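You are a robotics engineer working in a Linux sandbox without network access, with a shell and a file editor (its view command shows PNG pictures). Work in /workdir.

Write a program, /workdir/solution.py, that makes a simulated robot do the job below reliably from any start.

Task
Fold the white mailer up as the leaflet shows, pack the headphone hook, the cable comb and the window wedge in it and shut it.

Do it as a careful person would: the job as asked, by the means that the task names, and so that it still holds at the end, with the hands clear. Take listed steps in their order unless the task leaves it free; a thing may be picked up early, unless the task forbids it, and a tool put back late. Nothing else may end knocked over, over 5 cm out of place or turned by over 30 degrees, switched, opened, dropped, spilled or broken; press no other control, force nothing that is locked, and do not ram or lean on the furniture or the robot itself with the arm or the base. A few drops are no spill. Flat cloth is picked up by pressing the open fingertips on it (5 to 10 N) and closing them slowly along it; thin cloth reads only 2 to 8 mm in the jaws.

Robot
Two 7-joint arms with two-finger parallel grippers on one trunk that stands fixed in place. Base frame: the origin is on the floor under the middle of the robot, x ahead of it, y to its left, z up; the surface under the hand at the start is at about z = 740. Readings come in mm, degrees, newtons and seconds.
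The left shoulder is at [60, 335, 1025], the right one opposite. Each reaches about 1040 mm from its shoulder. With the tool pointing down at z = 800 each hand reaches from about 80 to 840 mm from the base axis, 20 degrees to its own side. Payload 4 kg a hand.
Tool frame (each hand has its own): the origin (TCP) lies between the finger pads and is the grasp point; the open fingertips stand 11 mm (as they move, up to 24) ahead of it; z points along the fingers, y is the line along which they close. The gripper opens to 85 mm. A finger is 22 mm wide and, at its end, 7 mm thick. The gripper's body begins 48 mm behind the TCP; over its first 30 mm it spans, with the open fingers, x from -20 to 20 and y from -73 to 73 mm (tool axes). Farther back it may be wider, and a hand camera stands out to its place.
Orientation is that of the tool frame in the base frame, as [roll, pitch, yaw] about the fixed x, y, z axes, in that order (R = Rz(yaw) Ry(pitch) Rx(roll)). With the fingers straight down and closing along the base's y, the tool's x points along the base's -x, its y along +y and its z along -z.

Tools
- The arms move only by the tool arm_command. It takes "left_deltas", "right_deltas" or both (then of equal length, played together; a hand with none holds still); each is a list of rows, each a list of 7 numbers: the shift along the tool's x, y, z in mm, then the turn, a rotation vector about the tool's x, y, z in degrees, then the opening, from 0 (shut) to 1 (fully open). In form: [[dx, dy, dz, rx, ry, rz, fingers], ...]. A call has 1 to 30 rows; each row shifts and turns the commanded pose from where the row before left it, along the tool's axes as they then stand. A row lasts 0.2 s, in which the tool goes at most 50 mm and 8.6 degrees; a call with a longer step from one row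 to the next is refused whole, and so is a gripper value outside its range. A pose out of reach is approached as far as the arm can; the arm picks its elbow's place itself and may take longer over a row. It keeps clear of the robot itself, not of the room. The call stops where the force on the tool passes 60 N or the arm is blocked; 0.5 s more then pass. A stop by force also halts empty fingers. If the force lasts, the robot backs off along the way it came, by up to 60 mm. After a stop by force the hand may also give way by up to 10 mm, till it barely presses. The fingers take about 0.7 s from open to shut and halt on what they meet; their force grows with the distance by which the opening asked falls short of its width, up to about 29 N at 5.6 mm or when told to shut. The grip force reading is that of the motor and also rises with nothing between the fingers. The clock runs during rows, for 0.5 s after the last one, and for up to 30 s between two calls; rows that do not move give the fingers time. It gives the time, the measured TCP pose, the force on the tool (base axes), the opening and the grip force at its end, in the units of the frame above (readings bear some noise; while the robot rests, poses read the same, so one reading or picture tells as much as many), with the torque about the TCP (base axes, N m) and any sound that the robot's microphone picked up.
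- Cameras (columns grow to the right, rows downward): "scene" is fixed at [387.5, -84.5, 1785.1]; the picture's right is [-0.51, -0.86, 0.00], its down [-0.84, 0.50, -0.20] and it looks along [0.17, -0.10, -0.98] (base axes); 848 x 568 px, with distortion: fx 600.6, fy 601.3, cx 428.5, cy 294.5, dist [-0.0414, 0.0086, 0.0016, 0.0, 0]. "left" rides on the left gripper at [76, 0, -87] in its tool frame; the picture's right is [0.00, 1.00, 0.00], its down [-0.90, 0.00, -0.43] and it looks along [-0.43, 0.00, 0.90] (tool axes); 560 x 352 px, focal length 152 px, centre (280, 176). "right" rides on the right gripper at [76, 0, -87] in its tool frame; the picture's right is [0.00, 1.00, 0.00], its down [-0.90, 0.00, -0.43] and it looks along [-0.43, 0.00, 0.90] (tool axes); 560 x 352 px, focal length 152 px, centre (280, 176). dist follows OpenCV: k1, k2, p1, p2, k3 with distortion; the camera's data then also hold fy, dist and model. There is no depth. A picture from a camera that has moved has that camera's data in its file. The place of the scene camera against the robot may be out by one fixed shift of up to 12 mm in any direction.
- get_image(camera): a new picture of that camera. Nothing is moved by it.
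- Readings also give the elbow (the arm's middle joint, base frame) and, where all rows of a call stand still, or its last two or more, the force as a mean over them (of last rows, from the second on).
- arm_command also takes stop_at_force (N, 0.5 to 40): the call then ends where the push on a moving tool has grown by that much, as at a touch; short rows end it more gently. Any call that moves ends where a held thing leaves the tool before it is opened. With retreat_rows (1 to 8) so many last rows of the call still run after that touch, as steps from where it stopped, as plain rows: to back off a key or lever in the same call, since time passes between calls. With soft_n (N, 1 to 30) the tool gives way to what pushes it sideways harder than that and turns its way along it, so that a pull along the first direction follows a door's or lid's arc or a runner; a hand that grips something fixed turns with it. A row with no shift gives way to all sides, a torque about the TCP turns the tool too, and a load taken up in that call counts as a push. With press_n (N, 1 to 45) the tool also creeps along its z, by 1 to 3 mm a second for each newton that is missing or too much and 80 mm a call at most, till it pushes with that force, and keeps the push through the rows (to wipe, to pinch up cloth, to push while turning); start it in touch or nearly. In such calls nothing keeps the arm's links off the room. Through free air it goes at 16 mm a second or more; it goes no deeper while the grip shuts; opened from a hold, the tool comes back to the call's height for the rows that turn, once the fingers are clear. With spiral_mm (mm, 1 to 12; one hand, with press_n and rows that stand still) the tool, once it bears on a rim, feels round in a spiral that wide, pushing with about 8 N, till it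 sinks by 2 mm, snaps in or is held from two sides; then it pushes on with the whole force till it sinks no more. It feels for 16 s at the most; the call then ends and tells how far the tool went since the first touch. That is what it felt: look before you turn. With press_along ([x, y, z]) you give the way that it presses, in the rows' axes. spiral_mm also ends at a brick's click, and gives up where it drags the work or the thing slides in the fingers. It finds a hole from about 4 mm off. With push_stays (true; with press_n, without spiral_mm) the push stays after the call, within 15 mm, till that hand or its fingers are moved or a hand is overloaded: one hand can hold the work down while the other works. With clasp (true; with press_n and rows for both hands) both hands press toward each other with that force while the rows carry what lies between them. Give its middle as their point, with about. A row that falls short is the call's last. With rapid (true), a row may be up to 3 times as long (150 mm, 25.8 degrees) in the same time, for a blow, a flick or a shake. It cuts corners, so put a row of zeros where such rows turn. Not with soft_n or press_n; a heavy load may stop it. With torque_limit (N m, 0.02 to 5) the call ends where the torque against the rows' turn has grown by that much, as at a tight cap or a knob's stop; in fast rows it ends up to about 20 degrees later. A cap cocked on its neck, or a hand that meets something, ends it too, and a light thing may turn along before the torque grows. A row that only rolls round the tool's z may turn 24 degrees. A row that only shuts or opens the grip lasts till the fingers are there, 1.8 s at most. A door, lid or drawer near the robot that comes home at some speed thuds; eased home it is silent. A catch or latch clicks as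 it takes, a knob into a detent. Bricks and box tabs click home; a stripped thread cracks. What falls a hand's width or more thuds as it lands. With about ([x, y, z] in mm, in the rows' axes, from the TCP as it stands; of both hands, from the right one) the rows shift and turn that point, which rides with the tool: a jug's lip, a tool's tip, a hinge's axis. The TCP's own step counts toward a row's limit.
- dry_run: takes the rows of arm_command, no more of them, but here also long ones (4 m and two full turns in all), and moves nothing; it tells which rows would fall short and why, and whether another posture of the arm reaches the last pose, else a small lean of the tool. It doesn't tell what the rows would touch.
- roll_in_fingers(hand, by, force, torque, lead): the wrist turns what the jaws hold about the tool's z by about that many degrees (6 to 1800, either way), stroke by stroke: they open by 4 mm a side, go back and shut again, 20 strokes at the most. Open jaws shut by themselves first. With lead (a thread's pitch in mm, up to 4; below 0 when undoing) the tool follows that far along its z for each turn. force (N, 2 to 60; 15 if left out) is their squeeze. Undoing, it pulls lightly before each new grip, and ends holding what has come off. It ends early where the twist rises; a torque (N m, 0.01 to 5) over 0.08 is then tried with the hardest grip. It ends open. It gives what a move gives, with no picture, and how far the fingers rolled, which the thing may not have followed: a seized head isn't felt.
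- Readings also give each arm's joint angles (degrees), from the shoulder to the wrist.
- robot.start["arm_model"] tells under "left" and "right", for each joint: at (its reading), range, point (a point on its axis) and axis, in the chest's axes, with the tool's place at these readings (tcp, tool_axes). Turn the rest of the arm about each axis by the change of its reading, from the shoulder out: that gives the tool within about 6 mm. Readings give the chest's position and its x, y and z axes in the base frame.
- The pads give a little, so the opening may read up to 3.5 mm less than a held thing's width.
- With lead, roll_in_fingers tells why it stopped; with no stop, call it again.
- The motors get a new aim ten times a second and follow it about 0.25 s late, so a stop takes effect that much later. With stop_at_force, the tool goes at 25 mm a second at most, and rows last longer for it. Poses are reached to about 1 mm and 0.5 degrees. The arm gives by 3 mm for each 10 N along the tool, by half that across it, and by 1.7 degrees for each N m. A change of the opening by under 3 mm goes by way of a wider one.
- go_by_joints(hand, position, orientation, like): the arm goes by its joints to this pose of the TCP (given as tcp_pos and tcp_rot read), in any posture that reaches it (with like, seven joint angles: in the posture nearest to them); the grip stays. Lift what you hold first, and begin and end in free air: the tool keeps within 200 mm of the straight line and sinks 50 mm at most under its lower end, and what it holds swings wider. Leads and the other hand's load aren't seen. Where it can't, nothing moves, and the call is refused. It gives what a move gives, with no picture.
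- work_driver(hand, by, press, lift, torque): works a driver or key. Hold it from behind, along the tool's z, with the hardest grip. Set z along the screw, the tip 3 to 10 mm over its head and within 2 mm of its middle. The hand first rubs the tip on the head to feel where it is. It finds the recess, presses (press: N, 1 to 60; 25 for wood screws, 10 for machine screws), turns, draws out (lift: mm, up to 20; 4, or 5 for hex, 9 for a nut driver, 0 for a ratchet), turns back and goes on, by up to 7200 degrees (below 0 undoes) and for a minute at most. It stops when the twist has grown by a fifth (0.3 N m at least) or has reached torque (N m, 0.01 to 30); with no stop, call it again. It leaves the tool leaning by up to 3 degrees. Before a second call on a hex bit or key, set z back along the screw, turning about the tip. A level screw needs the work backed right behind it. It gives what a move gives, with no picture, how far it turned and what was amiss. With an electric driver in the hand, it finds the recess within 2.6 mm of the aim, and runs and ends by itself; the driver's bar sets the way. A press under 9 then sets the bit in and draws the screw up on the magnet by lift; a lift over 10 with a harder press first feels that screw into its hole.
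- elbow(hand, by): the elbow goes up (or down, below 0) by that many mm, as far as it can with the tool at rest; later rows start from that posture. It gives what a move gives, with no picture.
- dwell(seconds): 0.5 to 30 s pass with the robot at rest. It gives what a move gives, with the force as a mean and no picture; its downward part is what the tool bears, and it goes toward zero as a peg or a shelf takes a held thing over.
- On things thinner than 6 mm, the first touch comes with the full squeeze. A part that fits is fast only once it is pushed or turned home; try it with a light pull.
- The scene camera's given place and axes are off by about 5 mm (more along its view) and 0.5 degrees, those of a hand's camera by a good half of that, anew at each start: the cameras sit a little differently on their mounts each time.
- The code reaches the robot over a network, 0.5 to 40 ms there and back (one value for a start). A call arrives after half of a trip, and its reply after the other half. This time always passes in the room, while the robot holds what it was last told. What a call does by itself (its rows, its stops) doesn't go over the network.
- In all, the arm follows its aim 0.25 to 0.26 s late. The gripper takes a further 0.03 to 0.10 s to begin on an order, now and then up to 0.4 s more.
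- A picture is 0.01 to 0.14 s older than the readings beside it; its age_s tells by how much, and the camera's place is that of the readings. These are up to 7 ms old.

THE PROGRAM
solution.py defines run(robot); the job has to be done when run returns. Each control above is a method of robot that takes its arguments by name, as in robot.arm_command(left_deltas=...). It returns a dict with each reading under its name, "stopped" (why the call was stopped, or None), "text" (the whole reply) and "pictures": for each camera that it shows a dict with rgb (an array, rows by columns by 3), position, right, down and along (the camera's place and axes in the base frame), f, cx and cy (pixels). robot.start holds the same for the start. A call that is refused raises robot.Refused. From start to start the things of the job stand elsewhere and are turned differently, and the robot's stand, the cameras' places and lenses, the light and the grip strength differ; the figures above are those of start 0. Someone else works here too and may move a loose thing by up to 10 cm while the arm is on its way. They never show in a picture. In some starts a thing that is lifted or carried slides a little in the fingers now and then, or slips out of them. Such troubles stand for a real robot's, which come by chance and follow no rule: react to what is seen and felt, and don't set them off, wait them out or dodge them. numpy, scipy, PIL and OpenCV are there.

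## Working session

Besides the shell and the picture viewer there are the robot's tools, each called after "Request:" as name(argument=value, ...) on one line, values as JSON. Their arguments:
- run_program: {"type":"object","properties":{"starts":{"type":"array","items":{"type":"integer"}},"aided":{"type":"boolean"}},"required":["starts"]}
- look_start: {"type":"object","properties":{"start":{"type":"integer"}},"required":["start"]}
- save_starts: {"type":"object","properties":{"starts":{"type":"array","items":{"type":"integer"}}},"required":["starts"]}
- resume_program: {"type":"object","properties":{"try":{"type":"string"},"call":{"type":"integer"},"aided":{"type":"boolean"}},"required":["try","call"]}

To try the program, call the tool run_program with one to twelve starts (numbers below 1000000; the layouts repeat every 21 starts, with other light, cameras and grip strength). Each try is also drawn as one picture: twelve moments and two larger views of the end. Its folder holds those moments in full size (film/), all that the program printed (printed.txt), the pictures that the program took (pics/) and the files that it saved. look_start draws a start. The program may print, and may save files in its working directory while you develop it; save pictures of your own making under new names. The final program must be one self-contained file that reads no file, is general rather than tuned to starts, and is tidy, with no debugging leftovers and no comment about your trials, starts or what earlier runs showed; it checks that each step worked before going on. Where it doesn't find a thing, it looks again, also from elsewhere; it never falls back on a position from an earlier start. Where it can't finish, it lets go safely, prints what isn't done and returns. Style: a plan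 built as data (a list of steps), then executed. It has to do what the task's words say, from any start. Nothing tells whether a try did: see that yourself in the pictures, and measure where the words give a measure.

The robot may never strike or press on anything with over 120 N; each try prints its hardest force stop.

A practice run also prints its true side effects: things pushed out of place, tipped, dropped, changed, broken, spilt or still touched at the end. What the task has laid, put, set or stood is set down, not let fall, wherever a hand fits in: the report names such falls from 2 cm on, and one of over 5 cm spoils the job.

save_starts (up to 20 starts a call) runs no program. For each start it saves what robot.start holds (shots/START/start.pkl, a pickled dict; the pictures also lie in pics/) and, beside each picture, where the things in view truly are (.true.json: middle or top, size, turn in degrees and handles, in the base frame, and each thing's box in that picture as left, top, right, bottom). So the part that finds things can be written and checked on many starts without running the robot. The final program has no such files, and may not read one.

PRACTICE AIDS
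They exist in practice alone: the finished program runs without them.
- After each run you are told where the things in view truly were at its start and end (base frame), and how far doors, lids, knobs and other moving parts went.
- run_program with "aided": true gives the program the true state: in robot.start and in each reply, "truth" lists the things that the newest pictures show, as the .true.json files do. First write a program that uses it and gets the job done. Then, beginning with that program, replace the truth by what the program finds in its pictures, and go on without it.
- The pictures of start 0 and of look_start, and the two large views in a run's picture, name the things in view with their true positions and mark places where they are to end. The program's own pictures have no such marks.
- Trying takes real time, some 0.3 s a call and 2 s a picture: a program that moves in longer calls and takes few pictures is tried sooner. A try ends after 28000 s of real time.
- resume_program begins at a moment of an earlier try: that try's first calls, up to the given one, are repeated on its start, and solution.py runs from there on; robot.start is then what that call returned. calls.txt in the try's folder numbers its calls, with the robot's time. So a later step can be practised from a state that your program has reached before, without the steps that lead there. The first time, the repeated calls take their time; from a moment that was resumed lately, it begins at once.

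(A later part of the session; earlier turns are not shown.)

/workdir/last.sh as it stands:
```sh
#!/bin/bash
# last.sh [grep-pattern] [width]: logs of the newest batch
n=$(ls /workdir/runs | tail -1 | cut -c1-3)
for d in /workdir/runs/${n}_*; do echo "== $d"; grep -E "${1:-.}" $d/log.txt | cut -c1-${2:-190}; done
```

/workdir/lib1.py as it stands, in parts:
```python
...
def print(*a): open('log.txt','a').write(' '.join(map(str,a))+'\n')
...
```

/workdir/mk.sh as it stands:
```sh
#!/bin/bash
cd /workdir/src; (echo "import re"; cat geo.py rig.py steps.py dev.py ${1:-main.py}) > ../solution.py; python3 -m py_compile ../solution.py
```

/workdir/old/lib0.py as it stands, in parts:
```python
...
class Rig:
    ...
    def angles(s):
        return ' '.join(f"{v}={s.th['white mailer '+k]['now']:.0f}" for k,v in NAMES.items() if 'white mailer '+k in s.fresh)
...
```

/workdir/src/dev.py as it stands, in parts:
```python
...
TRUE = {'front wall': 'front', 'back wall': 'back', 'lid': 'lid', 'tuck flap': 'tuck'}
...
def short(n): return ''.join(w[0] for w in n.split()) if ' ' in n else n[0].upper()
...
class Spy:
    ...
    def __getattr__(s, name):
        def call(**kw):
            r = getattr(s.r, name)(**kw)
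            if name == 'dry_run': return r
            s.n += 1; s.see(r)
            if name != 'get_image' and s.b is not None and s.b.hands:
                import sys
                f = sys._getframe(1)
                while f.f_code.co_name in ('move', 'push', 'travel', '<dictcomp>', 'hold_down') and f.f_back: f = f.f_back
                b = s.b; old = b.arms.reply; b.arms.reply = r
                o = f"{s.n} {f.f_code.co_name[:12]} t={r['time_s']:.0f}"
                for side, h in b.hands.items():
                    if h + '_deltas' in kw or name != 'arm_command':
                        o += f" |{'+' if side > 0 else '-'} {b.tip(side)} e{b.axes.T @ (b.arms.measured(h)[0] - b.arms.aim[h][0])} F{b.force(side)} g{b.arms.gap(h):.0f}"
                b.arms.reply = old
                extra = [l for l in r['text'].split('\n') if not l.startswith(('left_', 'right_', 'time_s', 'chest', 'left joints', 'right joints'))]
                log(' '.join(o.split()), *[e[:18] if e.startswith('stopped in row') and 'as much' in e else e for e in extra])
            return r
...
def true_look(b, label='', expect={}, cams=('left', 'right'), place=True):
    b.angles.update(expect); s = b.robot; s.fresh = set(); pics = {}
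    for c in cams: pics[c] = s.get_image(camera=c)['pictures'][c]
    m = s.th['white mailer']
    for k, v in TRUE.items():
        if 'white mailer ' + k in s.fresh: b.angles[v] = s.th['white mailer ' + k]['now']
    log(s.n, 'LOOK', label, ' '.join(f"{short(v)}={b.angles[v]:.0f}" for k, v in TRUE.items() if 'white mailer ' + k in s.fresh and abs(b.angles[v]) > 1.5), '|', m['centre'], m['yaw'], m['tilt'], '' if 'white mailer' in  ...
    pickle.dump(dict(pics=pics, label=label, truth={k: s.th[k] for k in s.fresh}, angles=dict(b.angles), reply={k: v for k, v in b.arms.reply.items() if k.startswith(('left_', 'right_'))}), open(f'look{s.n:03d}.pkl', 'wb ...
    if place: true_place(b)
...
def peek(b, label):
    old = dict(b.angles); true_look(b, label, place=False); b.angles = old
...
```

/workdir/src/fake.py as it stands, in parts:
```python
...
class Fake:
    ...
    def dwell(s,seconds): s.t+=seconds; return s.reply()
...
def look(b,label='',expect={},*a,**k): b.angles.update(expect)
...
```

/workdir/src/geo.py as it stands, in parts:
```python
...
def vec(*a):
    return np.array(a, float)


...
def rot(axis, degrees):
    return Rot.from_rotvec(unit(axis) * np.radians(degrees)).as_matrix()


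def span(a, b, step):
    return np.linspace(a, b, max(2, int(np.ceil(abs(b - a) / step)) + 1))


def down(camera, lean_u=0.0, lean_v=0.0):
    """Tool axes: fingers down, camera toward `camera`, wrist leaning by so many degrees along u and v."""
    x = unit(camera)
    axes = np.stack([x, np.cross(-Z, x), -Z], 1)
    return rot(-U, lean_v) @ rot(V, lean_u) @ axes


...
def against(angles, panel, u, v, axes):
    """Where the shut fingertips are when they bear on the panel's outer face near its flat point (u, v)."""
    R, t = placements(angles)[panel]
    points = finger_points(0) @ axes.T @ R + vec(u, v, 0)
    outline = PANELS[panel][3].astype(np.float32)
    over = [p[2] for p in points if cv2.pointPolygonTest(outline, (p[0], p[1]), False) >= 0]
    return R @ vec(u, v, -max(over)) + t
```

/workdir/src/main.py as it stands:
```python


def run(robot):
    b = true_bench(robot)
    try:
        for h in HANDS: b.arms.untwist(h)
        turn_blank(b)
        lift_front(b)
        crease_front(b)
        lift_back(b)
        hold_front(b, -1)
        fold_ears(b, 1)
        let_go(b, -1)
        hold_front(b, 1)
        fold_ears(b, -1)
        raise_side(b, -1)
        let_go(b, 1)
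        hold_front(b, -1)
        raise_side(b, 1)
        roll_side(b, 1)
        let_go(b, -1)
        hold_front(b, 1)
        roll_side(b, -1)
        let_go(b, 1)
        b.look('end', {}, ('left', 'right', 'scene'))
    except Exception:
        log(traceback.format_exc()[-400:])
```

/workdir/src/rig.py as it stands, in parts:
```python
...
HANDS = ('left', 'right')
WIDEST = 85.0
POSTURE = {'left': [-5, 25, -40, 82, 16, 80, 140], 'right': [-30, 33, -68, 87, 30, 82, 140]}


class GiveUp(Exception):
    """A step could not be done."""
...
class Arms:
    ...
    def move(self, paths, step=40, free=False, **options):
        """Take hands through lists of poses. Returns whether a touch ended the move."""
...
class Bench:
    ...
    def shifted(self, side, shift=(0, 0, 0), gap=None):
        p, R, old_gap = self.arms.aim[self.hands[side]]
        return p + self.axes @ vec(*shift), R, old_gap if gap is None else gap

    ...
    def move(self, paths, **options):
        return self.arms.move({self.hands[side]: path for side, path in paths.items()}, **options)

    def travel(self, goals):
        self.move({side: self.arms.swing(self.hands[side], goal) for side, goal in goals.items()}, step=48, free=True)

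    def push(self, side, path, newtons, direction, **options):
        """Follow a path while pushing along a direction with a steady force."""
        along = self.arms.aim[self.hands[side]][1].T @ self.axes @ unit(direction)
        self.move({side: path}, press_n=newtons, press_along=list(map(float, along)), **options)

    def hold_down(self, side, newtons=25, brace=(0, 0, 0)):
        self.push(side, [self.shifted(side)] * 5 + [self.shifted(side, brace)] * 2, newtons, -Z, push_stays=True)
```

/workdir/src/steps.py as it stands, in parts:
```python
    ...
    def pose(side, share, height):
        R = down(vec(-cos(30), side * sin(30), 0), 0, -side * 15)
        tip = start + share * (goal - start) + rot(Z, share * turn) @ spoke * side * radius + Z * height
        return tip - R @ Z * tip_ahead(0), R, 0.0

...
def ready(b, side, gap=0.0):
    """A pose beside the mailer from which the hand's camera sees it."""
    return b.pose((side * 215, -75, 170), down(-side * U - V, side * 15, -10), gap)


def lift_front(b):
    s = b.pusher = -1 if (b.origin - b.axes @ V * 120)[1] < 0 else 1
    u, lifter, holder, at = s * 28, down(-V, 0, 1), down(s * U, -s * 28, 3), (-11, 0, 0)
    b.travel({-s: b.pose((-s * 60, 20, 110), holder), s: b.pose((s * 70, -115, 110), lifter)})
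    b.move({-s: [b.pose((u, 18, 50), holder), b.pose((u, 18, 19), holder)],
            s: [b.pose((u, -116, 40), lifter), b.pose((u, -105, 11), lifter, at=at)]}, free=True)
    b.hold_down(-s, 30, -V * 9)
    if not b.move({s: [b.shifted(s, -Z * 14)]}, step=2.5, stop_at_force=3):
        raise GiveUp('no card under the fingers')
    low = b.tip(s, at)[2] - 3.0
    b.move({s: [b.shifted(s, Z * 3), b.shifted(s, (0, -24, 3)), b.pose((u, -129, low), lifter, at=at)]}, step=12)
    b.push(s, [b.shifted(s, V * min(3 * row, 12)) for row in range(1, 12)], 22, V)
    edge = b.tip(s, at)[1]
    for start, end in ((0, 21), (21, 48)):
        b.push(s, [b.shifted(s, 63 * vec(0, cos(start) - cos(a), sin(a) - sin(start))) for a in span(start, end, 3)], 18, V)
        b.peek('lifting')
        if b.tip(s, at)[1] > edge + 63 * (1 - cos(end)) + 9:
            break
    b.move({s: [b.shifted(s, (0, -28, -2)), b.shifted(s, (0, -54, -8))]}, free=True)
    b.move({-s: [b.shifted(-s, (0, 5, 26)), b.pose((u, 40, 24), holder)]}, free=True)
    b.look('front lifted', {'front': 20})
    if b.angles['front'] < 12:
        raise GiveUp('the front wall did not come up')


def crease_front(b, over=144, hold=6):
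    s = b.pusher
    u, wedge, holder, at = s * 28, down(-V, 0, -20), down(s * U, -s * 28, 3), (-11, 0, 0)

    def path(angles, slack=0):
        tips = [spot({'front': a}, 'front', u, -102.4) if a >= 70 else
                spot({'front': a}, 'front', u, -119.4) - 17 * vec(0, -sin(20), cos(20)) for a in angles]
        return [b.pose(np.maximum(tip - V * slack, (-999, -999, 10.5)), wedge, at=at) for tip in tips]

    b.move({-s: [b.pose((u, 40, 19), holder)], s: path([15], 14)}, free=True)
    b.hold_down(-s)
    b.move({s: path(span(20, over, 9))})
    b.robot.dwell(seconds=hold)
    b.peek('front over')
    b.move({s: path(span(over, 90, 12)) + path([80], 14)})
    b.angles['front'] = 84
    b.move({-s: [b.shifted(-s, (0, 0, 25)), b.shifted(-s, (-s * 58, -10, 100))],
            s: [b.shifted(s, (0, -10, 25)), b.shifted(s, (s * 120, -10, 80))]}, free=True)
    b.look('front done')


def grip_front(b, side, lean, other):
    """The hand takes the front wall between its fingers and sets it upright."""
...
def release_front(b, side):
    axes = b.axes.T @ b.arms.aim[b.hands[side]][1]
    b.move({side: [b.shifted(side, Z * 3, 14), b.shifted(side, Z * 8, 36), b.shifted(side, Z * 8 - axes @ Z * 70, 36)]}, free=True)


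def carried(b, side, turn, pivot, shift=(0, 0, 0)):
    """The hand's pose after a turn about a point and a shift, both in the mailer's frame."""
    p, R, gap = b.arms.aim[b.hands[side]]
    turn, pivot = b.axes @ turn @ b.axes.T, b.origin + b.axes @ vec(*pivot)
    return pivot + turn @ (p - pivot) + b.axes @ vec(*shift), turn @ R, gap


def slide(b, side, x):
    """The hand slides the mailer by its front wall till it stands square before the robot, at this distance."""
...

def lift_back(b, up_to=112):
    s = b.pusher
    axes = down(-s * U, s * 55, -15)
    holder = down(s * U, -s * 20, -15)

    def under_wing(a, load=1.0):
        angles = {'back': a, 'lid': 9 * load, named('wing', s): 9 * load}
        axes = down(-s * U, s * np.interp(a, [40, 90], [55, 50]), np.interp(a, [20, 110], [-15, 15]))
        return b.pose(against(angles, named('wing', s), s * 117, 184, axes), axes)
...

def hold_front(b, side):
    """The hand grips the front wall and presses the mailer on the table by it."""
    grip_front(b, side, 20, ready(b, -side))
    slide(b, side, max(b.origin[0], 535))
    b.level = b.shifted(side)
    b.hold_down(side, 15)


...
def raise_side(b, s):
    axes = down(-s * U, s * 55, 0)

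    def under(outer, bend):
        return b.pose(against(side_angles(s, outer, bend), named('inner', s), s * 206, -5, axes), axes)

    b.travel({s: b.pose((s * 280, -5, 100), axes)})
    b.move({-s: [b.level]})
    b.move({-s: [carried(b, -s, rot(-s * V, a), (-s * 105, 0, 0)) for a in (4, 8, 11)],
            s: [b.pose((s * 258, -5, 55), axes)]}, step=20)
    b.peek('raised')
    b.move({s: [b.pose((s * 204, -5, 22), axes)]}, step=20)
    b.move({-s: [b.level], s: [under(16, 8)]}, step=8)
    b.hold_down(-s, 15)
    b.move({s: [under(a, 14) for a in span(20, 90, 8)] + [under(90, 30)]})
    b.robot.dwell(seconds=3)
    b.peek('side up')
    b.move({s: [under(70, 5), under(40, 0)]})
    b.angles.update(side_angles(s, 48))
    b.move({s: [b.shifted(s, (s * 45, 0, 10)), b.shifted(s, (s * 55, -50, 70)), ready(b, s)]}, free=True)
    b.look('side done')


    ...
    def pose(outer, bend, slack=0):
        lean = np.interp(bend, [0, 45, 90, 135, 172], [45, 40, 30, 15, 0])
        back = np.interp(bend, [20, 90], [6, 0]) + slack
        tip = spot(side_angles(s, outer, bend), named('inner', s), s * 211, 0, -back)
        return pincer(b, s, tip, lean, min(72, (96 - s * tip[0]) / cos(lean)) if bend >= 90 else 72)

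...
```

View /workdir/tmp/o.png

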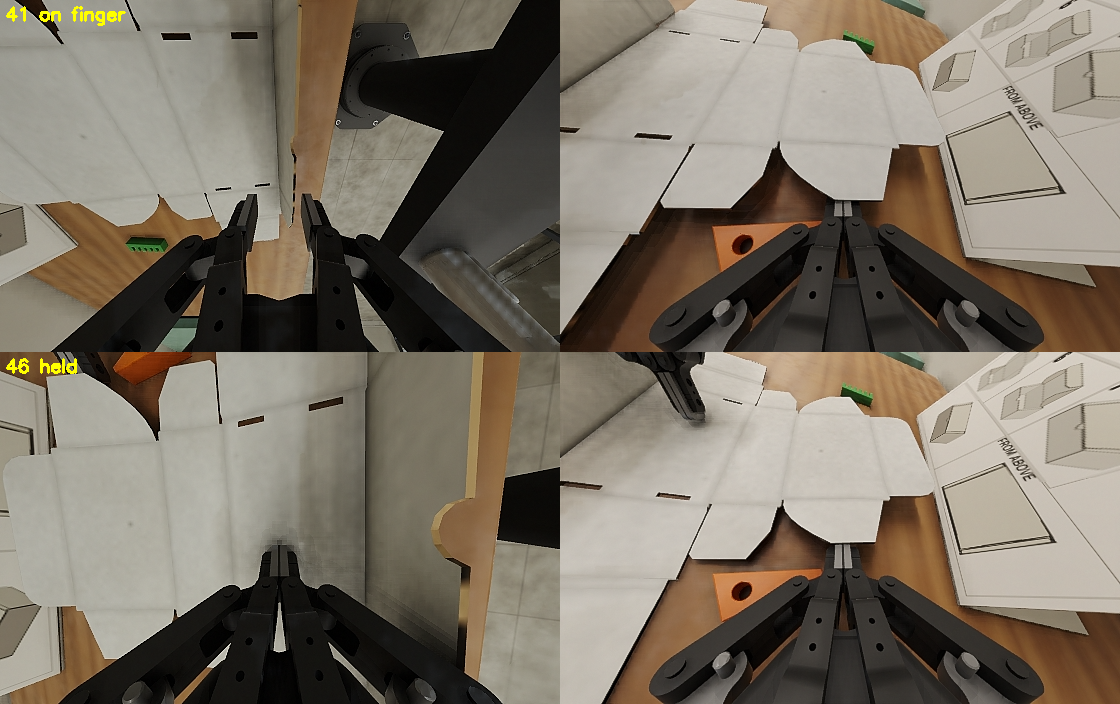

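```bash
cd /workdir
python3 - <<'E'
p='/workdir/src/rig.py'; s=open(p).read()
a=s.index("    def hold_down")
s=s[:a]+'''    def touch_down(self, side, reach=16):
        if not self.move({side: [self.shifted(side, -Z * reach)]}, step=3, stop_at_force=4):
            raise GiveUp('nothing is under the fingers')

    def hold_down(self, side, newtons=25, brace=(0, 0, 0), reach=16):
        """Touch the card and lean on it with the arm's own give."""
        self.touch_down(side, reach)
        self.move({side: [self.shifted(side, -Z * newtons * GIVE), self.shifted(side, vec(*brace) - Z * newtons * GIVE)]}, step=5)
'''
s=s.replace("WIDEST = 85.0\n","WIDEST = 85.0\nGIVE = 0.33\n")
open(p,'w').write(s)
p='/workdir/src/steps.py'; s=open(p).read()
s=s.replace("""    if not b.move({s: [b.shifted(s, -Z * 14)]}, step=2.5, stop_at_force=3):
        raise GiveUp('no card under the fingers')
""","    b.touch_down(s)\n")
s=s.replace("b.hold_down(-s, 30, -V * 9)","b.hold_down(-s, 29, -V * 9)")
s=s.replace("    b.hold_down(side, 15)\n","    b.move({side: [b.shifted(side, -Z * 5)]})\n")
s=s.replace("""    b.move({-s: [b.level], s: [under(16, 8)]}, step=8)
    b.hold_down(-s, 15)
""","""    b.move({-s: [(b.level[0] - Z * 5, *b.level[1:])], s: [under(16, 8)]}, step=8)
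""")
a=s.index("def lift_back"); e=s.index("def hold_front")
s=s[:a]+'''def under_lid(b, s, angle, load=1.0):
    """The pose in which the shut fingers, coming from the side, bear on the lid's outer face."""
    axes = down(-s * U, s * np.interp(angle, [30, 90], [62, 52]), np.interp(angle, [20, 90, 140], [-5, 22, 12]))
    return b.pose(against({'back': angle, 'lid': 6 * load}, 'lid', s * 66, 152, axes), axes)


def lift_back(b, up_to=110):
    s = b.pusher
    axes, holder = down(-s * U, s * 62, -5), down(s * U, -s * 20, -15)
    grip_front(b, -s, -10, ready(b, s))
    slide(b, -s, b.origin[0] - 10 - 40 * abs(b.axes[0, 0]))
    b.travel({s: b.pose((s * 200, 130, 110), axes)})
    level = b.shifted(-s)
    b.move({-s: [carried(b, -s, rot(-s * V, a), (-s * 160, 0, 0)) for a in (6, 12, 18)],
            s: [b.pose((s * 175, 150, 70), axes)]})
    b.peek('tilted')
    b.move({s: [b.pose((s * 140, 150, 52), axes), b.pose((s * 66, 152, 17), axes)]}, step=25)
    b.move({-s: [carried(b, -s, rot(s * V, 7), (-s * 160, 0, 0))]}, step=10)
    release_front(b, -s)
    b.peek('on finger')
    b.move({-s: [b.pose((-s * 30, 5, 110), holder), b.pose((-s * 30, 5, 40), holder)]})
    b.move({-s: [b.pose((-s * 30, 5, 14), holder)]}, step=8)
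    b.hold_down(-s, 22)
    b.peek('held')
    b.move({s: [under_lid(b, s, a) for a in span(20, up_to, 8)]})
    b.peek('back up')
    b.move({s: [under_lid(b, s, a, np.interp(a, [60, up_to], [0, 1])) for a in span(up_to, 50, 12)]})
    b.angles['back'] = 60
    b.move({-s: [b.shifted(-s, (0, 0, 25)), b.shifted(-s, (-s * 30, -10, 100))]}, free=True)
    b.look('back lifted')
    if b.angles['back'] < 40:
        raise GiveUp('the back wall did not come up')


def crease_back(b, over=140, hold=12):
    s = b.pusher
    holder = down(s * U, -s * 40, 0)
    b.move({-s: [b.pose((-s * 180, 0, 100), holder, WIDEST), b.pose((-s * 180, 0, 19), holder, WIDEST)]}, free=True)
    b.hold_down(-s)
    b.move({s: [under_lid(b, s, a, np.interp(a, [60, 110], [0, 1])) for a in span(55, over, 8)]})
    b.robot.dwell(seconds=hold)
    b.peek('back over')
    b.move({s: [under_lid(b, s, a, np.interp(a, [85, over], [0, 1])) for a in span(over, 70, 12)]})
    b.angles['back'] = 84
    b.move({-s: [b.shifted(-s, (0, 0, 25)), b.shifted(-s, (0, -20, 130)), ready(b, -s)],
            s: [b.shifted(s, (s * 100, 20, 40)), b.shifted(s, (s * 140, -70, 70)), ready(b, s)]}, step=48, free=True)
    b.look('back done')


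'''+s[e:]
open(p,'w').write(s)
p='/workdir/src/main.py'; s=open(p).read()
s=s.replace("        lift_back(b)\n","        lift_back(b)\n        crease_back(b)\n")
open(p,'w').write(s)
p='/workdir/src/dev.py'; s=open(p).read()
s=s.replace("'hold_down')","'hold_down', 'touch_down')").replace(", 'unseen:', ','.join(short(v) for k, v in TRUE.items() if 'white mailer ' + k not in s.fresh)",", '?' + ','.join(short(v) for k, v in TRUE.items() if 'white mailer ' + k not in s.fresh and abs(b.angles.get(v, 0)) > 5)")
open(p,'w').write(s)
E
./mk.sh; cd src; C=1 OMP_NUM_THREADS=1 python3 -u fake.py 2>&1 | sed 's/\[roll_side: joint=.(.7@...)\]//; s/\[fold_ears: joint=.(.7@...)\]//' | grep -E '\[|@' | cut -c1-260
```

```text
   crease_front@361  HANDS 13 link-link 15/16
   crease_front@364  HANDS 13 link-link 0/8
   crease_back@446 card 2 l:pad/inner L 2/25 
   roll_side@549  HANDS 17 cam-link 2/17
   roll_side@549  HANDS 16 link-cam 2/17
```

Request:
run_program(starts=[9,12], aided=true)

```text
start 9: the program ran to its end; ended at 17 s after 14 calls; force stops 0; side effects: none; picture: runs/024_start9/film.png
truly, at the start (base frame, mm): white mailer middle [506.0, 53.0, 741.0], turned -90.0 degrees; headphone hook middle [598.0, -248.0, 748.0], turned 156.0 degrees; white mailer inside top [510.0, 53.0, 743.0], turned -90.0 degrees; cable comb middle [725.0, 258.0, 748.0], turned -5.0 degrees; window wedge middle [635.0, -130.0, 748.0], turned 28.0 degrees; white mailer left front ear middle [419.0, 168.0, 741.0], turned to -0.0 degrees (shut 90.0, open 0.0); white mailer right inner wall middle [507.0, -141.0, 741.0], turned to 0.0 degrees (shut 90.0, open 0.0); white mailer left outer wall middle [505.0, 178.0, 741.0], turned to -0.0 degrees (shut 90.0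, open 0.0); white mailer front wall middle [418.0, 53.0, 741.0], turned to 0.0 degrees (shut 90.0, open 0.0); white mailer left wall top middle [505.0, 213.0, 741.0], turned to 0.0 degrees (shut 90.0, open 0.0); white mailer right wall top middle [507.0, -107.0, 741.0], turned to 0.0 degrees (shut 90.0, open 0.0); white mailer left inner wall middle [505.0, 247.0, 741.0], turned to 0.0 degrees (shut 90.0, open 0.0); white mailer right outer wall middle [507.0, -72.0, 741.0], turned to -0.0 degrees (shut 90.0, open 0.0); white mailer left back ear middle [592.0, 169.0, 741.0], turned to 0.0 degrees (shut 90.0, open 0.0); white mailer right front ear middle [420.0, -62.0, 741.0], turned to -0.0 degrees (shut 90.0, open 0.0); white mailer back wall middle [594.0, 54.0, 741.0], turned to -0.0 degrees (shut 90.0, open 0.0)
truly, at the end (base frame, mm): white mailer middle [577.0, 52.0, 742.0], turned -89.0 degrees; headphone hook middle [598.0, -248.0, 748.0], turned 156.0 degrees; white mailer inside top [581.0, 53.0, 743.0], turned -89.0 degrees; window wedge middle [671.0, -138.0, 748.0], turned 8.0 degrees; white mailer front wall middle [489.0, 51.0, 742.0], turned to 0.6 degrees (shut 90.0, open 0.0); white mailer right outer wall middle [579.0, -72.0, 742.0], turned to 0.0 degrees (shut 90.0, open 0.0); white mailer back wall middle [665.0, 54.0, 742.0], turned to -0.0 degrees (shut 90.0, open 0.0); white mailer right front ear middle [493.0, -64.0, 742.0], turned to 0.0 degrees (shut 90.0, open 0.0); white mailer left outer wall middle [575.0, 177.0, 742.0], turned to 0.0 degrees (shut 90.0, open 0.0); white mailer left front ear middle [488.0, 166.0, 742.0], turned to 0.1 degrees (shut 90.0, open 0.0); white mailer right wall top middle [580.0, -107.0, 742.0],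 turned to 0.0 degrees (shut 90.0, open 0.0); white mailer right back ear middle [666.0, -61.0, 742.0], turned to 0.0 degrees (shut 90.0, open 0.0); white mailer left back ear middle [662.0, 169.0, 742.0], turned to 0.0 degrees (shut 90.0, open 0.0); white mailer left wall top middle [574.0, 212.0, 742.0], turned to 0.0 degrees (shut 90.0, open 0.0); white mailer right inner wall middle [581.0, -142.0, 742.0], turned to 0.0 degrees (shut 90.0, open 0.0); white mailer lid middle [752.0, 56.0, 741.0], turned to 0.0 degrees (shut 90.0, open 0.0)
truly, parts that move: white mailer left front ear turns from 90 (shut) to 0 (open) degrees: -0 at the start, -0 to 0.1 on the way, 0.1 at the end; white mailer right inner wall turns from 90 (shut) to 0 (open) degrees: 0 at the start, 0 to 0 on the way, 0 at the end; white mailer left outer wall turns from 90 (shut) to 0 (open) degrees: -0 at the start, -0 to -0 on the way, 0 at the end; white mailer front wall turns from 90 (shut) to 0 (open) degrees: 0 at the start, 0 to 0.6 on the way, 0.6 at the end; white mailer left wall top turns from 90 (shut) to 0 (open) degrees: 0 at the start, 0 to 0 on the way, 0 at the end; white mailer right wall top turns from 90 (shut) to 0 (open) degrees: 0 at the start, 0 to 0 on the way, 0 at the end; white mailer left inner wall turns from 90 (shut) to 0 (open) degrees: 0 at the start, 0 to 0 on the way, 0 at the end; white mailer right outer wall turns from 90 (shut) to 0 (open) degrees: -0 at the start, -0 to -0 on the way, 0 at the end

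start 12: the program ran to its end; ended at 32 s after 15 calls; force stops 0; side effects: none; picture: runs/024_start12/film.png
truly, at the start (base frame, mm): white mailer middle [428.0, -5.0, 741.0], turned -81.0 degrees; headphone hook middle [621.0, -182.0, 748.0], turned 178.0 degrees; white mailer inside top [432.0, -4.0, 743.0], turned -81.0 degrees; cable comb middle [664.0, 193.0, 748.0], turned -92.0 degrees; window wedge middle [427.0, -323.0, 748.0], turned 177.0 degrees; white mailer left back ear middle [496.0, 122.0, 741.0], turned to 0.0 degrees (shut 90.0, open 0.0); white mailer left lid wing middle [585.0, 125.0, 741.0], turned to 0.0 degrees (shut 90.0, open 0.0); white mailer left wall top middle [404.0, 153.0, 741.0], turned to 0.0 degrees (shut 90.0, open 0.0); white mailer left outer wall middle [409.0, 118.0, 741.0], turned to -0.0 degrees (shut 90.0, open 0.0); white mailer left inner wall middle [399.0, 187.0, 741.0], turned to 0.0 degrees (shut 90.0, open 0.0); white mailer back wall middle [515.0, 8.0, 741.0], turned to -0.0 degrees (shut 90.0, open 0.0); white mailer lid middle [601.0, 21.0, 741.0], turned to -0.0 degrees (shut 90.0, open 0.0); white mailer right inner wall middle [457.0, -197.0, 741.0], turned to 0.0 degrees (shut 90.0, open 0.0); white mailer right wall top middle [452.0, -163.0, 741.0], turned to 0.0 degrees (shut 90.0, open 0.0); white mailer tuck flap middle [682.0, 34.0, 741.0], turned to -0.0 degrees (shut 90.0, open 0.0); white mailer left front ear middle [325.0, 96.0, 741.0], turned to -0.0 degrees (shut 90.0, open 0.0)
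truly, at the end (base frame, mm): white mailer middle [493.0, 4.0, 742.0], turned -84.0 degrees; headphone hook middle [621.0, -182.0, 748.0], turned 178.0 degrees; white mailer inside top [497.0, 4.0, 743.0], turned -84.0 degrees; cable comb middle [673.0, 199.0, 748.0], turned -68.0 degrees; window wedge middle [427.0, -323.0, 748.0], turned 177.0 degrees; white mailer front wall middle [405.0, -6.0, 742.0], turned to 0.7 degrees (shut 90.0, open 0.0); white mailer back wall middle [580.0, 14.0, 742.0], turned to -0.0 degrees (shut 90.0, open 0.0); white mailer left outer wall middle [479.0, 128.0, 742.0], turned to 0.0 degrees (shut 90.0, open 0.0); white mailer left front ear middle [394.0, 109.0, 742.0], turned to 0.0 degrees (shut 90.0, open 0.0); white mailer right outer wall middle [507.0, -120.0, 742.0], turned to -0.0 degrees (shut 90.0, open 0.0); white mailer left wall top middle [475.0, 163.0, 742.0], turned to 0.0 degrees (shut 90.0, open 0.0); white mailer left back ear middle [566.0, 128.0, 742.0], turned to 0.0 degrees (shut 90.0, open 0.0); white mailer right front ear middle [419.0, -120.0, 742.0], turned to 0.0 degrees (shut 90.0, open 0.0); white mailer right back ear middle [592.0, -100.0, 742.0], turned to 0.0 degrees (shut 90.0, open 0.0); white mailer right wall top middle [511.0, -155.0, 742.0], turned to 0.0 degrees (shut 90.0, open 0.0); white mailer left inner wall middle [471.0, 197.0, 742.0], turned to 0.0 degrees (shut 90.0, open 0.0)
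truly, parts that move: white mailer left back ear turns from 90 (shut) to 0 (open) degrees: 0 at the start, 0 to 0 on the way, 0 at the end; white mailer left lid wing turns from 90 (shut) to 0 (open) degrees: 0 at the start, 0 to 0 on the way, 0 at the end; white mailer left wall top turns from 90 (shut) to 0 (open) degrees: 0 at the start, 0 to 0 on the way, 0 at the end; white mailer left outer wall turns from 90 (shut) to 0 (open) degrees: -0 at the start, -0 to 0.1 on the way, 0 at the end; white mailer left inner wall turns from 90 (shut) to 0 (open) degrees: 0 at the start, 0 to 0 on the way, 0 at the end; white mailer back wall turns from 90 (shut) to 0 (open) degrees: -0 at the start, -0 to -0 on the way, -0 at the end; white mailer lid turns from 90 (shut) to 0 (open) degrees: -0 at the start, -0 to -0 on the way, -0 at the end; white mailer right inner wall turns from 90 (shut) to 0 (open) degrees: 0 at the start, 0 to 0 on the way, 0 at the end
```

```bash
cd /workdir; ./last.sh 'LOOK|Give|Error|reach|limit|click'
```

```text
== /workdir/runs/024_start12
11 LOOK lifting  | [493.0, 4.0, 742.0] -84.0 0  ? (54s)
15 LOOK front lifted  | [493.0, 4.0, 742.0] -84.0 0  ? (58s)
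    raise GiveUp('the front wall did not come up')
<run_path>.GiveUp: the front wall did not come up
== /workdir/runs/024_start9
10 LOOK lifting  | [578.0, 53.0, 742.0] -89.0 0  ? (37s)
14 LOOK front lifted  | [577.0, 52.0, 742.0] -89.0 0  ? (42s)
    raise GiveUp('the front wall did not come up')
<run_path>.GiveUp: the front wall did not come up
```

```bash
cd /workdir; head -12 runs/024_start9/log.txt | cut -c1-170;  sed -n 4,9p runs/024_start12/log.txt | cut -c1-170
```

```text
1 lift_front t=3 |+ [ 70.6 -117.3 112. ] e[ 0.6 -2.3 2. ] F[-0.2 -0.2 0.6] g0 |- [-59.6 20.7 110.1] e[0.5 0.7 0.1] F[-0.8 -0.6 0.1] g0
2 lift_front t=4 |+ [ 27.3 -115.3 10.1] e[-0.6 0.8 -1.1] F[ 0.6 -0. -0.6] g0 |- [29.6 19. 21.3] e[1.5 1. 2.2] F[ 0.6 0.5 -0.2] g0
3 lift_front t=6 |- [27.6 19.4 8.1] e[-1. 1.1 4.3] F[-0.1 -0.2 0.6] g0 stopped in row 6 (
4 lift_front t=8 |- [27.5 19.4 7.6] e[-0.1 8.5 9.1] F[-1.1 5.9 15.3] g0
5 lift_front t=9 |+ [ 27.6 -115.6 3.1] e[-0.1 0.2 8.3] F[0.7 0.1 0.6] g0 stopped in row 5 (
6 lift_front t=10 |+ [ 27.8 -139.7 -0. ] e[-0.1 0.3 -0.1] F[-0.6 0.7 1.5] g0
7 lift_front t=13 |+ [ 28.4 -74.7 -0. ] e[ 0.5 53.4 -0.1] F[ 0.6 -2.8 0.1] g0
8 lift_front t=15 |+ [ 28. -45.9 18.2] e[-0.2 22.8 -4.3] F[ 0.2 -9.6 -5.2] g0
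10 LOOK lifting  | [578.0, 53.0, 742.0] -89.0 0  ? (37s)
11 lift_front t=16 |+ [ 27.5 -92.3 15.5] e[-0.3 1.8 3.8] F[ 0.2 1.1 -0.3] g0
12 lift_front t=17 |- [28.2 47.4 33.1] e[0.1 6.9 9. ] F[0.3 0.2 0. ] g0
14 LOOK front lifted  | [577.0, 52.0, 742.0] -89.0 0  ? (42s)
4 lift_front t=22 |+ [-28.2 19.2 8. ] e[0.1 0.8 5.1] F[0.5 0.6 0.9] g0 stopped in row 6 (
5 lift_front t=23 |+ [-27.5 16.9 7.6] e[0.8 6.2 9.2] F[ 1.4 4.8 15.8] g0
6 lift_front t=24 |- [ -27.8 -116. 3. ] e[ 0.1 -0.3 7.9] F[-0.9 -1.2 2.3] g0 stopped in row 5 (
7 lift_front t=26 |- [ -28.1 -139.2 0.1] e[-0.2 0.8 0.1] F[-0.1 0.2 2.2] g0
8 lift_front t=28 |- [-27.9 -80.1 -0.1] e[ 0.1 48. -0.1] F[ 0.4 -1.9 4.4] g0
9 lift_front t=30 |- [-28.3 -48.9 19.5] e[ 0. 25.8 -1.6] F[-0.8 -9.4 -4.4] g0
```

```bash
cd /workdir; ls runs/023_start12/film; grep -n "limit" runs/023_start12/log.txt | cut -c100-700; python3 -c "
import cv2
im=cv2.imread('runs/023_start12/film.png'); print(im.shape); cv2.imwrite('tmp/o.png',cv2.resize(im,None,fx=.7,fy=.7,interpolation=cv2.INTER_AREA))"
```

```text
00_0s.png
01_0s.png
02_16s.png
03_16s.png
04_16s.png
05_22s.png
06_22s.png
07_27s.png
08_27s.png
09_27s.png
10_27s.png
11_27s.png
ardest at 60 N stopped in row 8 (right hand): the force on the tool passed its limit at 60 N (the readings are from after the stop); the commanded pose is now the measured one
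passed its limit at 60 N (the readings are from after the stop); the commanded pose is now the measured one
(1000, 1280, 3)
```

View /workdir/tmp/o.png

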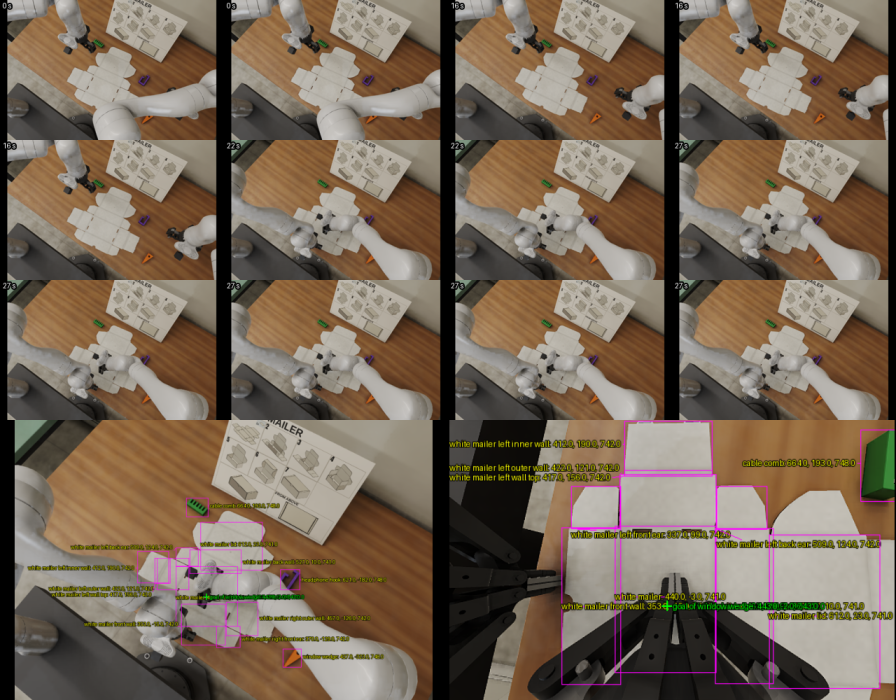

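```bash
cd /workdir
python3 - <<'E'
p='/workdir/src/rig.py'; s=open(p).read()
a=s.index("    def hold_down")
s=s[:a]+'''    def hold_down(self, side, newtons=25, brace=(0, 0, 0)):
        self.push(side, [self.shifted(side)] * 5 + [self.shifted(side, brace)] * 2, newtons, -Z, push_stays=True)
'''
s=s.replace("GIVE = 0.33\n","")
open(p,'w').write(s)
p='/workdir/src/steps.py'; s=open(p).read()
s=s.replace("down(s * U, -s * 28, 3)","down(V, -s * 8, 2)")
s=s.replace("b.pose((u, 18, 19), holder)","b.pose((u, 18, 14), holder)").replace("b.pose((u, 40, 19), holder)","b.pose((u, 40, 14), holder)").replace("b.pose((u, 40, 24), holder)","b.pose((u, 40, 20), holder)")
s=s.replace("b.hold_down(-s, 29, -V * 9)","b.hold_down(-s, 29, -V * 7)").replace("b.pose((-s * 60, 20, 110), holder)","b.pose((-s * 40, 30, 110), holder)")
open(p,'w').write(s)
E
./mk.sh; cd src; C=1 OMP_NUM_THREADS=1 python3 -u fake.py 2>&1 | sed 's/\[roll_side: joint=.(.7@...)\]//; s/\[fold_ears: joint=.(.7@...)\]//' | grep -E '\[|@' | cut -c1-260
```

```text
0 t=222  [lift_front: arms=-4(@336)]  
1 t=220  [lift_front: arms=19(@336)]
3 t=223  [lift_front: arms=19(@336)]  
4 t=220  [lift_front: arms=-15(@336)]  
5 t=220  [lift_front: arms=-17(@336)]  
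6 t=223  [lift_front: arms=7(@336)]  
7 t=220  [lift_front: arms=-21(@336)] 
8 t=245  [lift_front: arms=1(@336)]
   roll_side@546  HANDS 17 cam-link 2/17
   roll_side@546  HANDS 16 link-cam 2/17
9 t=222  [lift_front: arms=9(@336)]
10 t=224  [lift_front: arms=3(@336)]  
11 t=220  [lift_front: arms=-15(@336)] 
13 t=222  [lift_front: arms=-3(@336)]  
14 t=220  [lift_front: arms=19(@336)]  
15 t=220  [lift_front: arms=-3(@336)]  
16 t=220  [lift_front: arms=0(@336)] 
17 t=220  [lift_front: arms=-19(@336)]
18 t=223  [lift_front: arms=18(@336)]  
20 t=222  [lift_front: arms=-17(@336)]  
```

Request:
run_program(starts=[9,12], aided=true)

```text
start 9: the program ran to its end; ended at 14 s after 6 calls; force stops 1, the hardest at 60 N; side effects: od mailer is still touched; picture: runs/025_start9/film.png
truly, at the start (base frame, mm): white mailer middle [506.0, 53.0, 741.0], turned -90.0 degrees; headphone hook middle [598.0, -248.0, 748.0], turned 156.0 degrees; white mailer inside top [510.0, 53.0, 743.0], turned -90.0 degrees; cable comb middle [725.0, 258.0, 748.0], turned -5.0 degrees; window wedge middle [635.0, -130.0, 748.0], turned 28.0 degrees; white mailer left front ear middle [419.0, 168.0, 741.0], turned to -0.0 degrees (shut 90.0, open 0.0); white mailer right inner wall middle [507.0, -141.0, 741.0], turned to 0.0 degrees (shut 90.0, open 0.0); white mailer left outer wall middle [505.0, 178.0, 741.0], turned to -0.0 degrees (shut 90.0, open 0.0); white mailer front wall middle [418.0, 53.0, 741.0], turned to 0.0 degrees (shut 90.0, open 0.0); white mailer left wall top middle [505.0, 213.0, 741.0], turned to 0.0 degrees (shut 90.0, open 0.0); white mailer right wall top middle [507.0, -107.0, 741.0], turned to 0.0 degrees (shut 90.0,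 open 0.0); white mailer left inner wall middle [505.0, 247.0, 741.0], turned to 0.0 degrees (shut 90.0, open 0.0); white mailer right outer wall middle [507.0, -72.0, 741.0], turned to -0.0 degrees (shut 90.0, open 0.0); white mailer left back ear middle [592.0, 169.0, 741.0], turned to 0.0 degrees (shut 90.0, open 0.0); white mailer right front ear middle [420.0, -62.0, 741.0], turned to -0.0 degrees (shut 90.0, open 0.0); white mailer back wall middle [594.0, 54.0, 741.0], turned to -0.0 degrees (shut 90.0, open 0.0)
truly, at the end (base frame, mm): white mailer middle [520.0, 52.0, 741.0], turned -90.0 degrees; headphone hook middle [598.0, -248.0, 748.0], turned 156.0 degrees; white mailer inside top [524.0, 52.0, 743.0], turned -90.0 degrees; cable comb middle [725.0, 258.0, 748.0], turned -5.0 degrees; window wedge middle [635.0, -130.0, 748.0], turned 28.0 degrees; white mailer front wall middle [433.0, 53.0, 742.0], turned to 0.0 degrees (shut 90.0, open 0.0); white mailer back wall middle [609.0, 51.0, 742.0], turned to 0.0 degrees (shut 90.0, open 0.0); white mailer right front ear middle [433.0, -62.0, 742.0], turned to 0.3 degrees (shut 90.0, open 0.0); white mailer right outer wall middle [519.0, -73.0, 742.0], turned to 0.5 degrees (shut 90.0, open 0.0); white mailer right back ear middle [606.0, -64.0, 742.0], turned to 0.5 degrees (shut 90.0, open 0.0); white mailer right wall top middle [519.0, -108.0, 742.0], turned to -0.0 degrees (shut 90.0, open 0.0); white mailer left front ear middle [435.0, 168.0, 742.0], turned to 0.7 degrees (shut 90.0, open 0.0); white mailer left outer wall middle [521.0, 177.0, 742.0], turned to 0.2 degrees (shut 90.0, open 0.0); white mailer left back ear middle [608.0, 166.0, 742.0], turned to 0.0 degrees (shut 90.0, open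 0.0); white mailer right inner wall middle [519.0, -142.0, 742.0], turned to -0.0 degrees (shut 90.0, open 0.0); white mailer lid middle [695.0, 51.0, 742.0], turned to -0.1 degrees (shut 90.0, open 0.0)
truly, parts that move: white mailer left front ear turns from 90 (shut) to 0 (open) degrees: -0 at the start, -0 to 0.7 on the way, 0.7 at the end; white mailer right inner wall turns from 90 (shut) to 0 (open) degrees: 0 at the start, 0 to 0 on the way, -0 at the end; white mailer left outer wall turns from 90 (shut) to 0 (open) degrees: -0 at the start, -0 to 0.2 on the way, 0.2 at the end; white mailer front wall turns from 90 (shut) to 0 (open) degrees: 0 at the start, 0 to 0 on the way, 0 at the end; white mailer left wall top turns from 90 (shut) to 0 (open) degrees: 0 at the start, 0 to 0 on the way, 0 at the end; white mailer right wall top turns from 90 (shut) to 0 (open) degrees: 0 at the start, 0 to 0 on the way, -0 at the end; white mailer left inner wall turns from 90 (shut) to 0 (open) degrees: 0 at the start, 0 to 0 on the way, 0 at the end; white mailer right outer wall turns from 90 (shut) to 0 (open) degrees: -0 at the start, -0 to 0.5 on the way, 0.5 at the end

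start 12: the program ran to its end; ended at 271 s after 203 calls; force stops 0; side effects: none; picture: runs/025_start12/film.png
truly, at the start (base frame, mm): white mailer middle [428.0, -5.0, 741.0], turned -81.0 degrees; headphone hook middle [621.0, -182.0, 748.0], turned 178.0 degrees; white mailer inside top [432.0, -4.0, 743.0], turned -81.0 degrees; cable comb middle [664.0, 193.0, 748.0], turned -92.0 degrees; window wedge middle [427.0, -323.0, 748.0], turned 177.0 degrees; white mailer left back ear middle [496.0, 122.0, 741.0], turned to 0.0 degrees (shut 90.0, open 0.0); white mailer left lid wing middle [585.0, 125.0, 741.0], turned to 0.0 degrees (shut 90.0, open 0.0); white mailer left wall top middle [404.0, 153.0, 741.0], turned to 0.0 degrees (shut 90.0, open 0.0); white mailer left outer wall middle [409.0, 118.0, 741.0], turned to -0.0 degrees (shut 90.0, open 0.0); white mailer left inner wall middle [399.0, 187.0, 741.0], turned to 0.0 degrees (shut 90.0, open 0.0); white mailer back wall middle [515.0, 8.0, 741.0], turned to -0.0 degrees (shut 90.0, open 0.0); white mailer lid middle [601.0, 21.0, 741.0], turned to -0.0 degrees (shut 90.0, open 0.0); white mailer right inner wall middle [457.0, -197.0, 741.0], turned to 0.0 degrees (shut 90.0, open 0.0); white mailer right wall top middle [452.0, -163.0, 741.0], turned to 0.0 degrees (shut 90.0, open 0.0); white mailer tuck flap middle [682.0, 34.0, 741.0], turned to -0.0 degrees (shut 90.0, open 0.0); white mailer left front ear middle [325.0, 96.0, 741.0], turned to -0.0 degrees (shut 90.0, open 0.0)
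truly, at the end (base frame, mm): white mailer middle [544.0, -14.0, 741.0], turned -90.0 degrees; headphone hook middle [640.0, -171.0, 748.0], turned -175.0 degrees; white mailer inside top [548.0, -14.0, 743.0], turned -90.0 degrees; cable comb middle [671.0, 192.0, 748.0], turned -80.0 degrees; window wedge middle [427.0, -323.0, 748.0], turned 177.0 degrees; white mailer left inner wall middle [545.0, 110.0, 815.0], turned to 57.3 degrees (shut 90.0, open 0.0); white mailer right inner wall middle [544.0, -128.0, 815.0], turned to 61.2 degrees (shut 90.0, open 0.0); white mailer left wall top middle [545.0, 127.0, 787.0], turned to 26.2 degrees (shut 90.0, open 0.0); white mailer right wall top middle [543.0, -151.0, 791.0], turned to 30.4 degrees (shut 90.0, open 0.0); white mailer left front ear middle [508.0, 76.0, 776.0], turned to 89.7 degrees (shut 90.0, open 0.0); white mailer right front ear middle [507.0, -104.0, 776.0], turned to 90.6 degrees (shut 90.0, open 0.0); white mailer left outer wall middle [545.0, 103.0, 763.0], turned to 42.0 degrees (shut 90.0, open 0.0); white mailer right outer wall middle [544.0, -129.0, 765.0], turned to 47.5 degrees (shut 90.0, open 0.0); white mailer left back ear middle [593.0, 77.0, 780.0], turned to 84.9 degrees (shut 90.0, open 0.0); white mailer right back ear middle [592.0, -106.0, 780.0], turned to 86.3 degrees (shut 90.0, open 0.0); white mailer right lid wing middle [671.0, -120.0, 833.0], turned to 1.0 degrees (shut 90.0, open 0.0)
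truly, parts that move: white mailer left back ear turns from 90 (shut) to 0 (open) degrees: 0 at the start, 0 to 157.4 on the way, 84.9 at the end; white mailer left lid wing turns from 90 (shut) to 0 (open) degrees: 0 at the start, -31.3 to 19.5 on the way, -11.7 at the end; white mailer left wall top turns from 90 (shut) to 0 (open) degrees: 0 at the start, -0.1 to 61.9 on the way, 26.2 at the end; white mailer left outer wall turns from 90 (shut) to 0 (open) degrees: -0 at the start, -6.9 to 90.5 on the way, 42 at the end; white mailer left inner wall turns from 90 (shut) to 0 (open) degrees: 0 at the start, -0.1 to 114.1 on the way, 57.3 at the end; white mailer back wall turns from 90 (shut) to 0 (open) degrees: -0 at the start, -0.1 to 129.6 on the way, 62.9 at the end; white mailer lid turns from 90 (shut) to 0 (open) degrees: -0 at the start, -54.1 to 1.7 on the way, -22.2 at the end; white mailer right inner wall turns from 90 (shut) to 0 (open) degrees: 0 at the start, 0 to 112.1 on the way, 61.2 at the end
```

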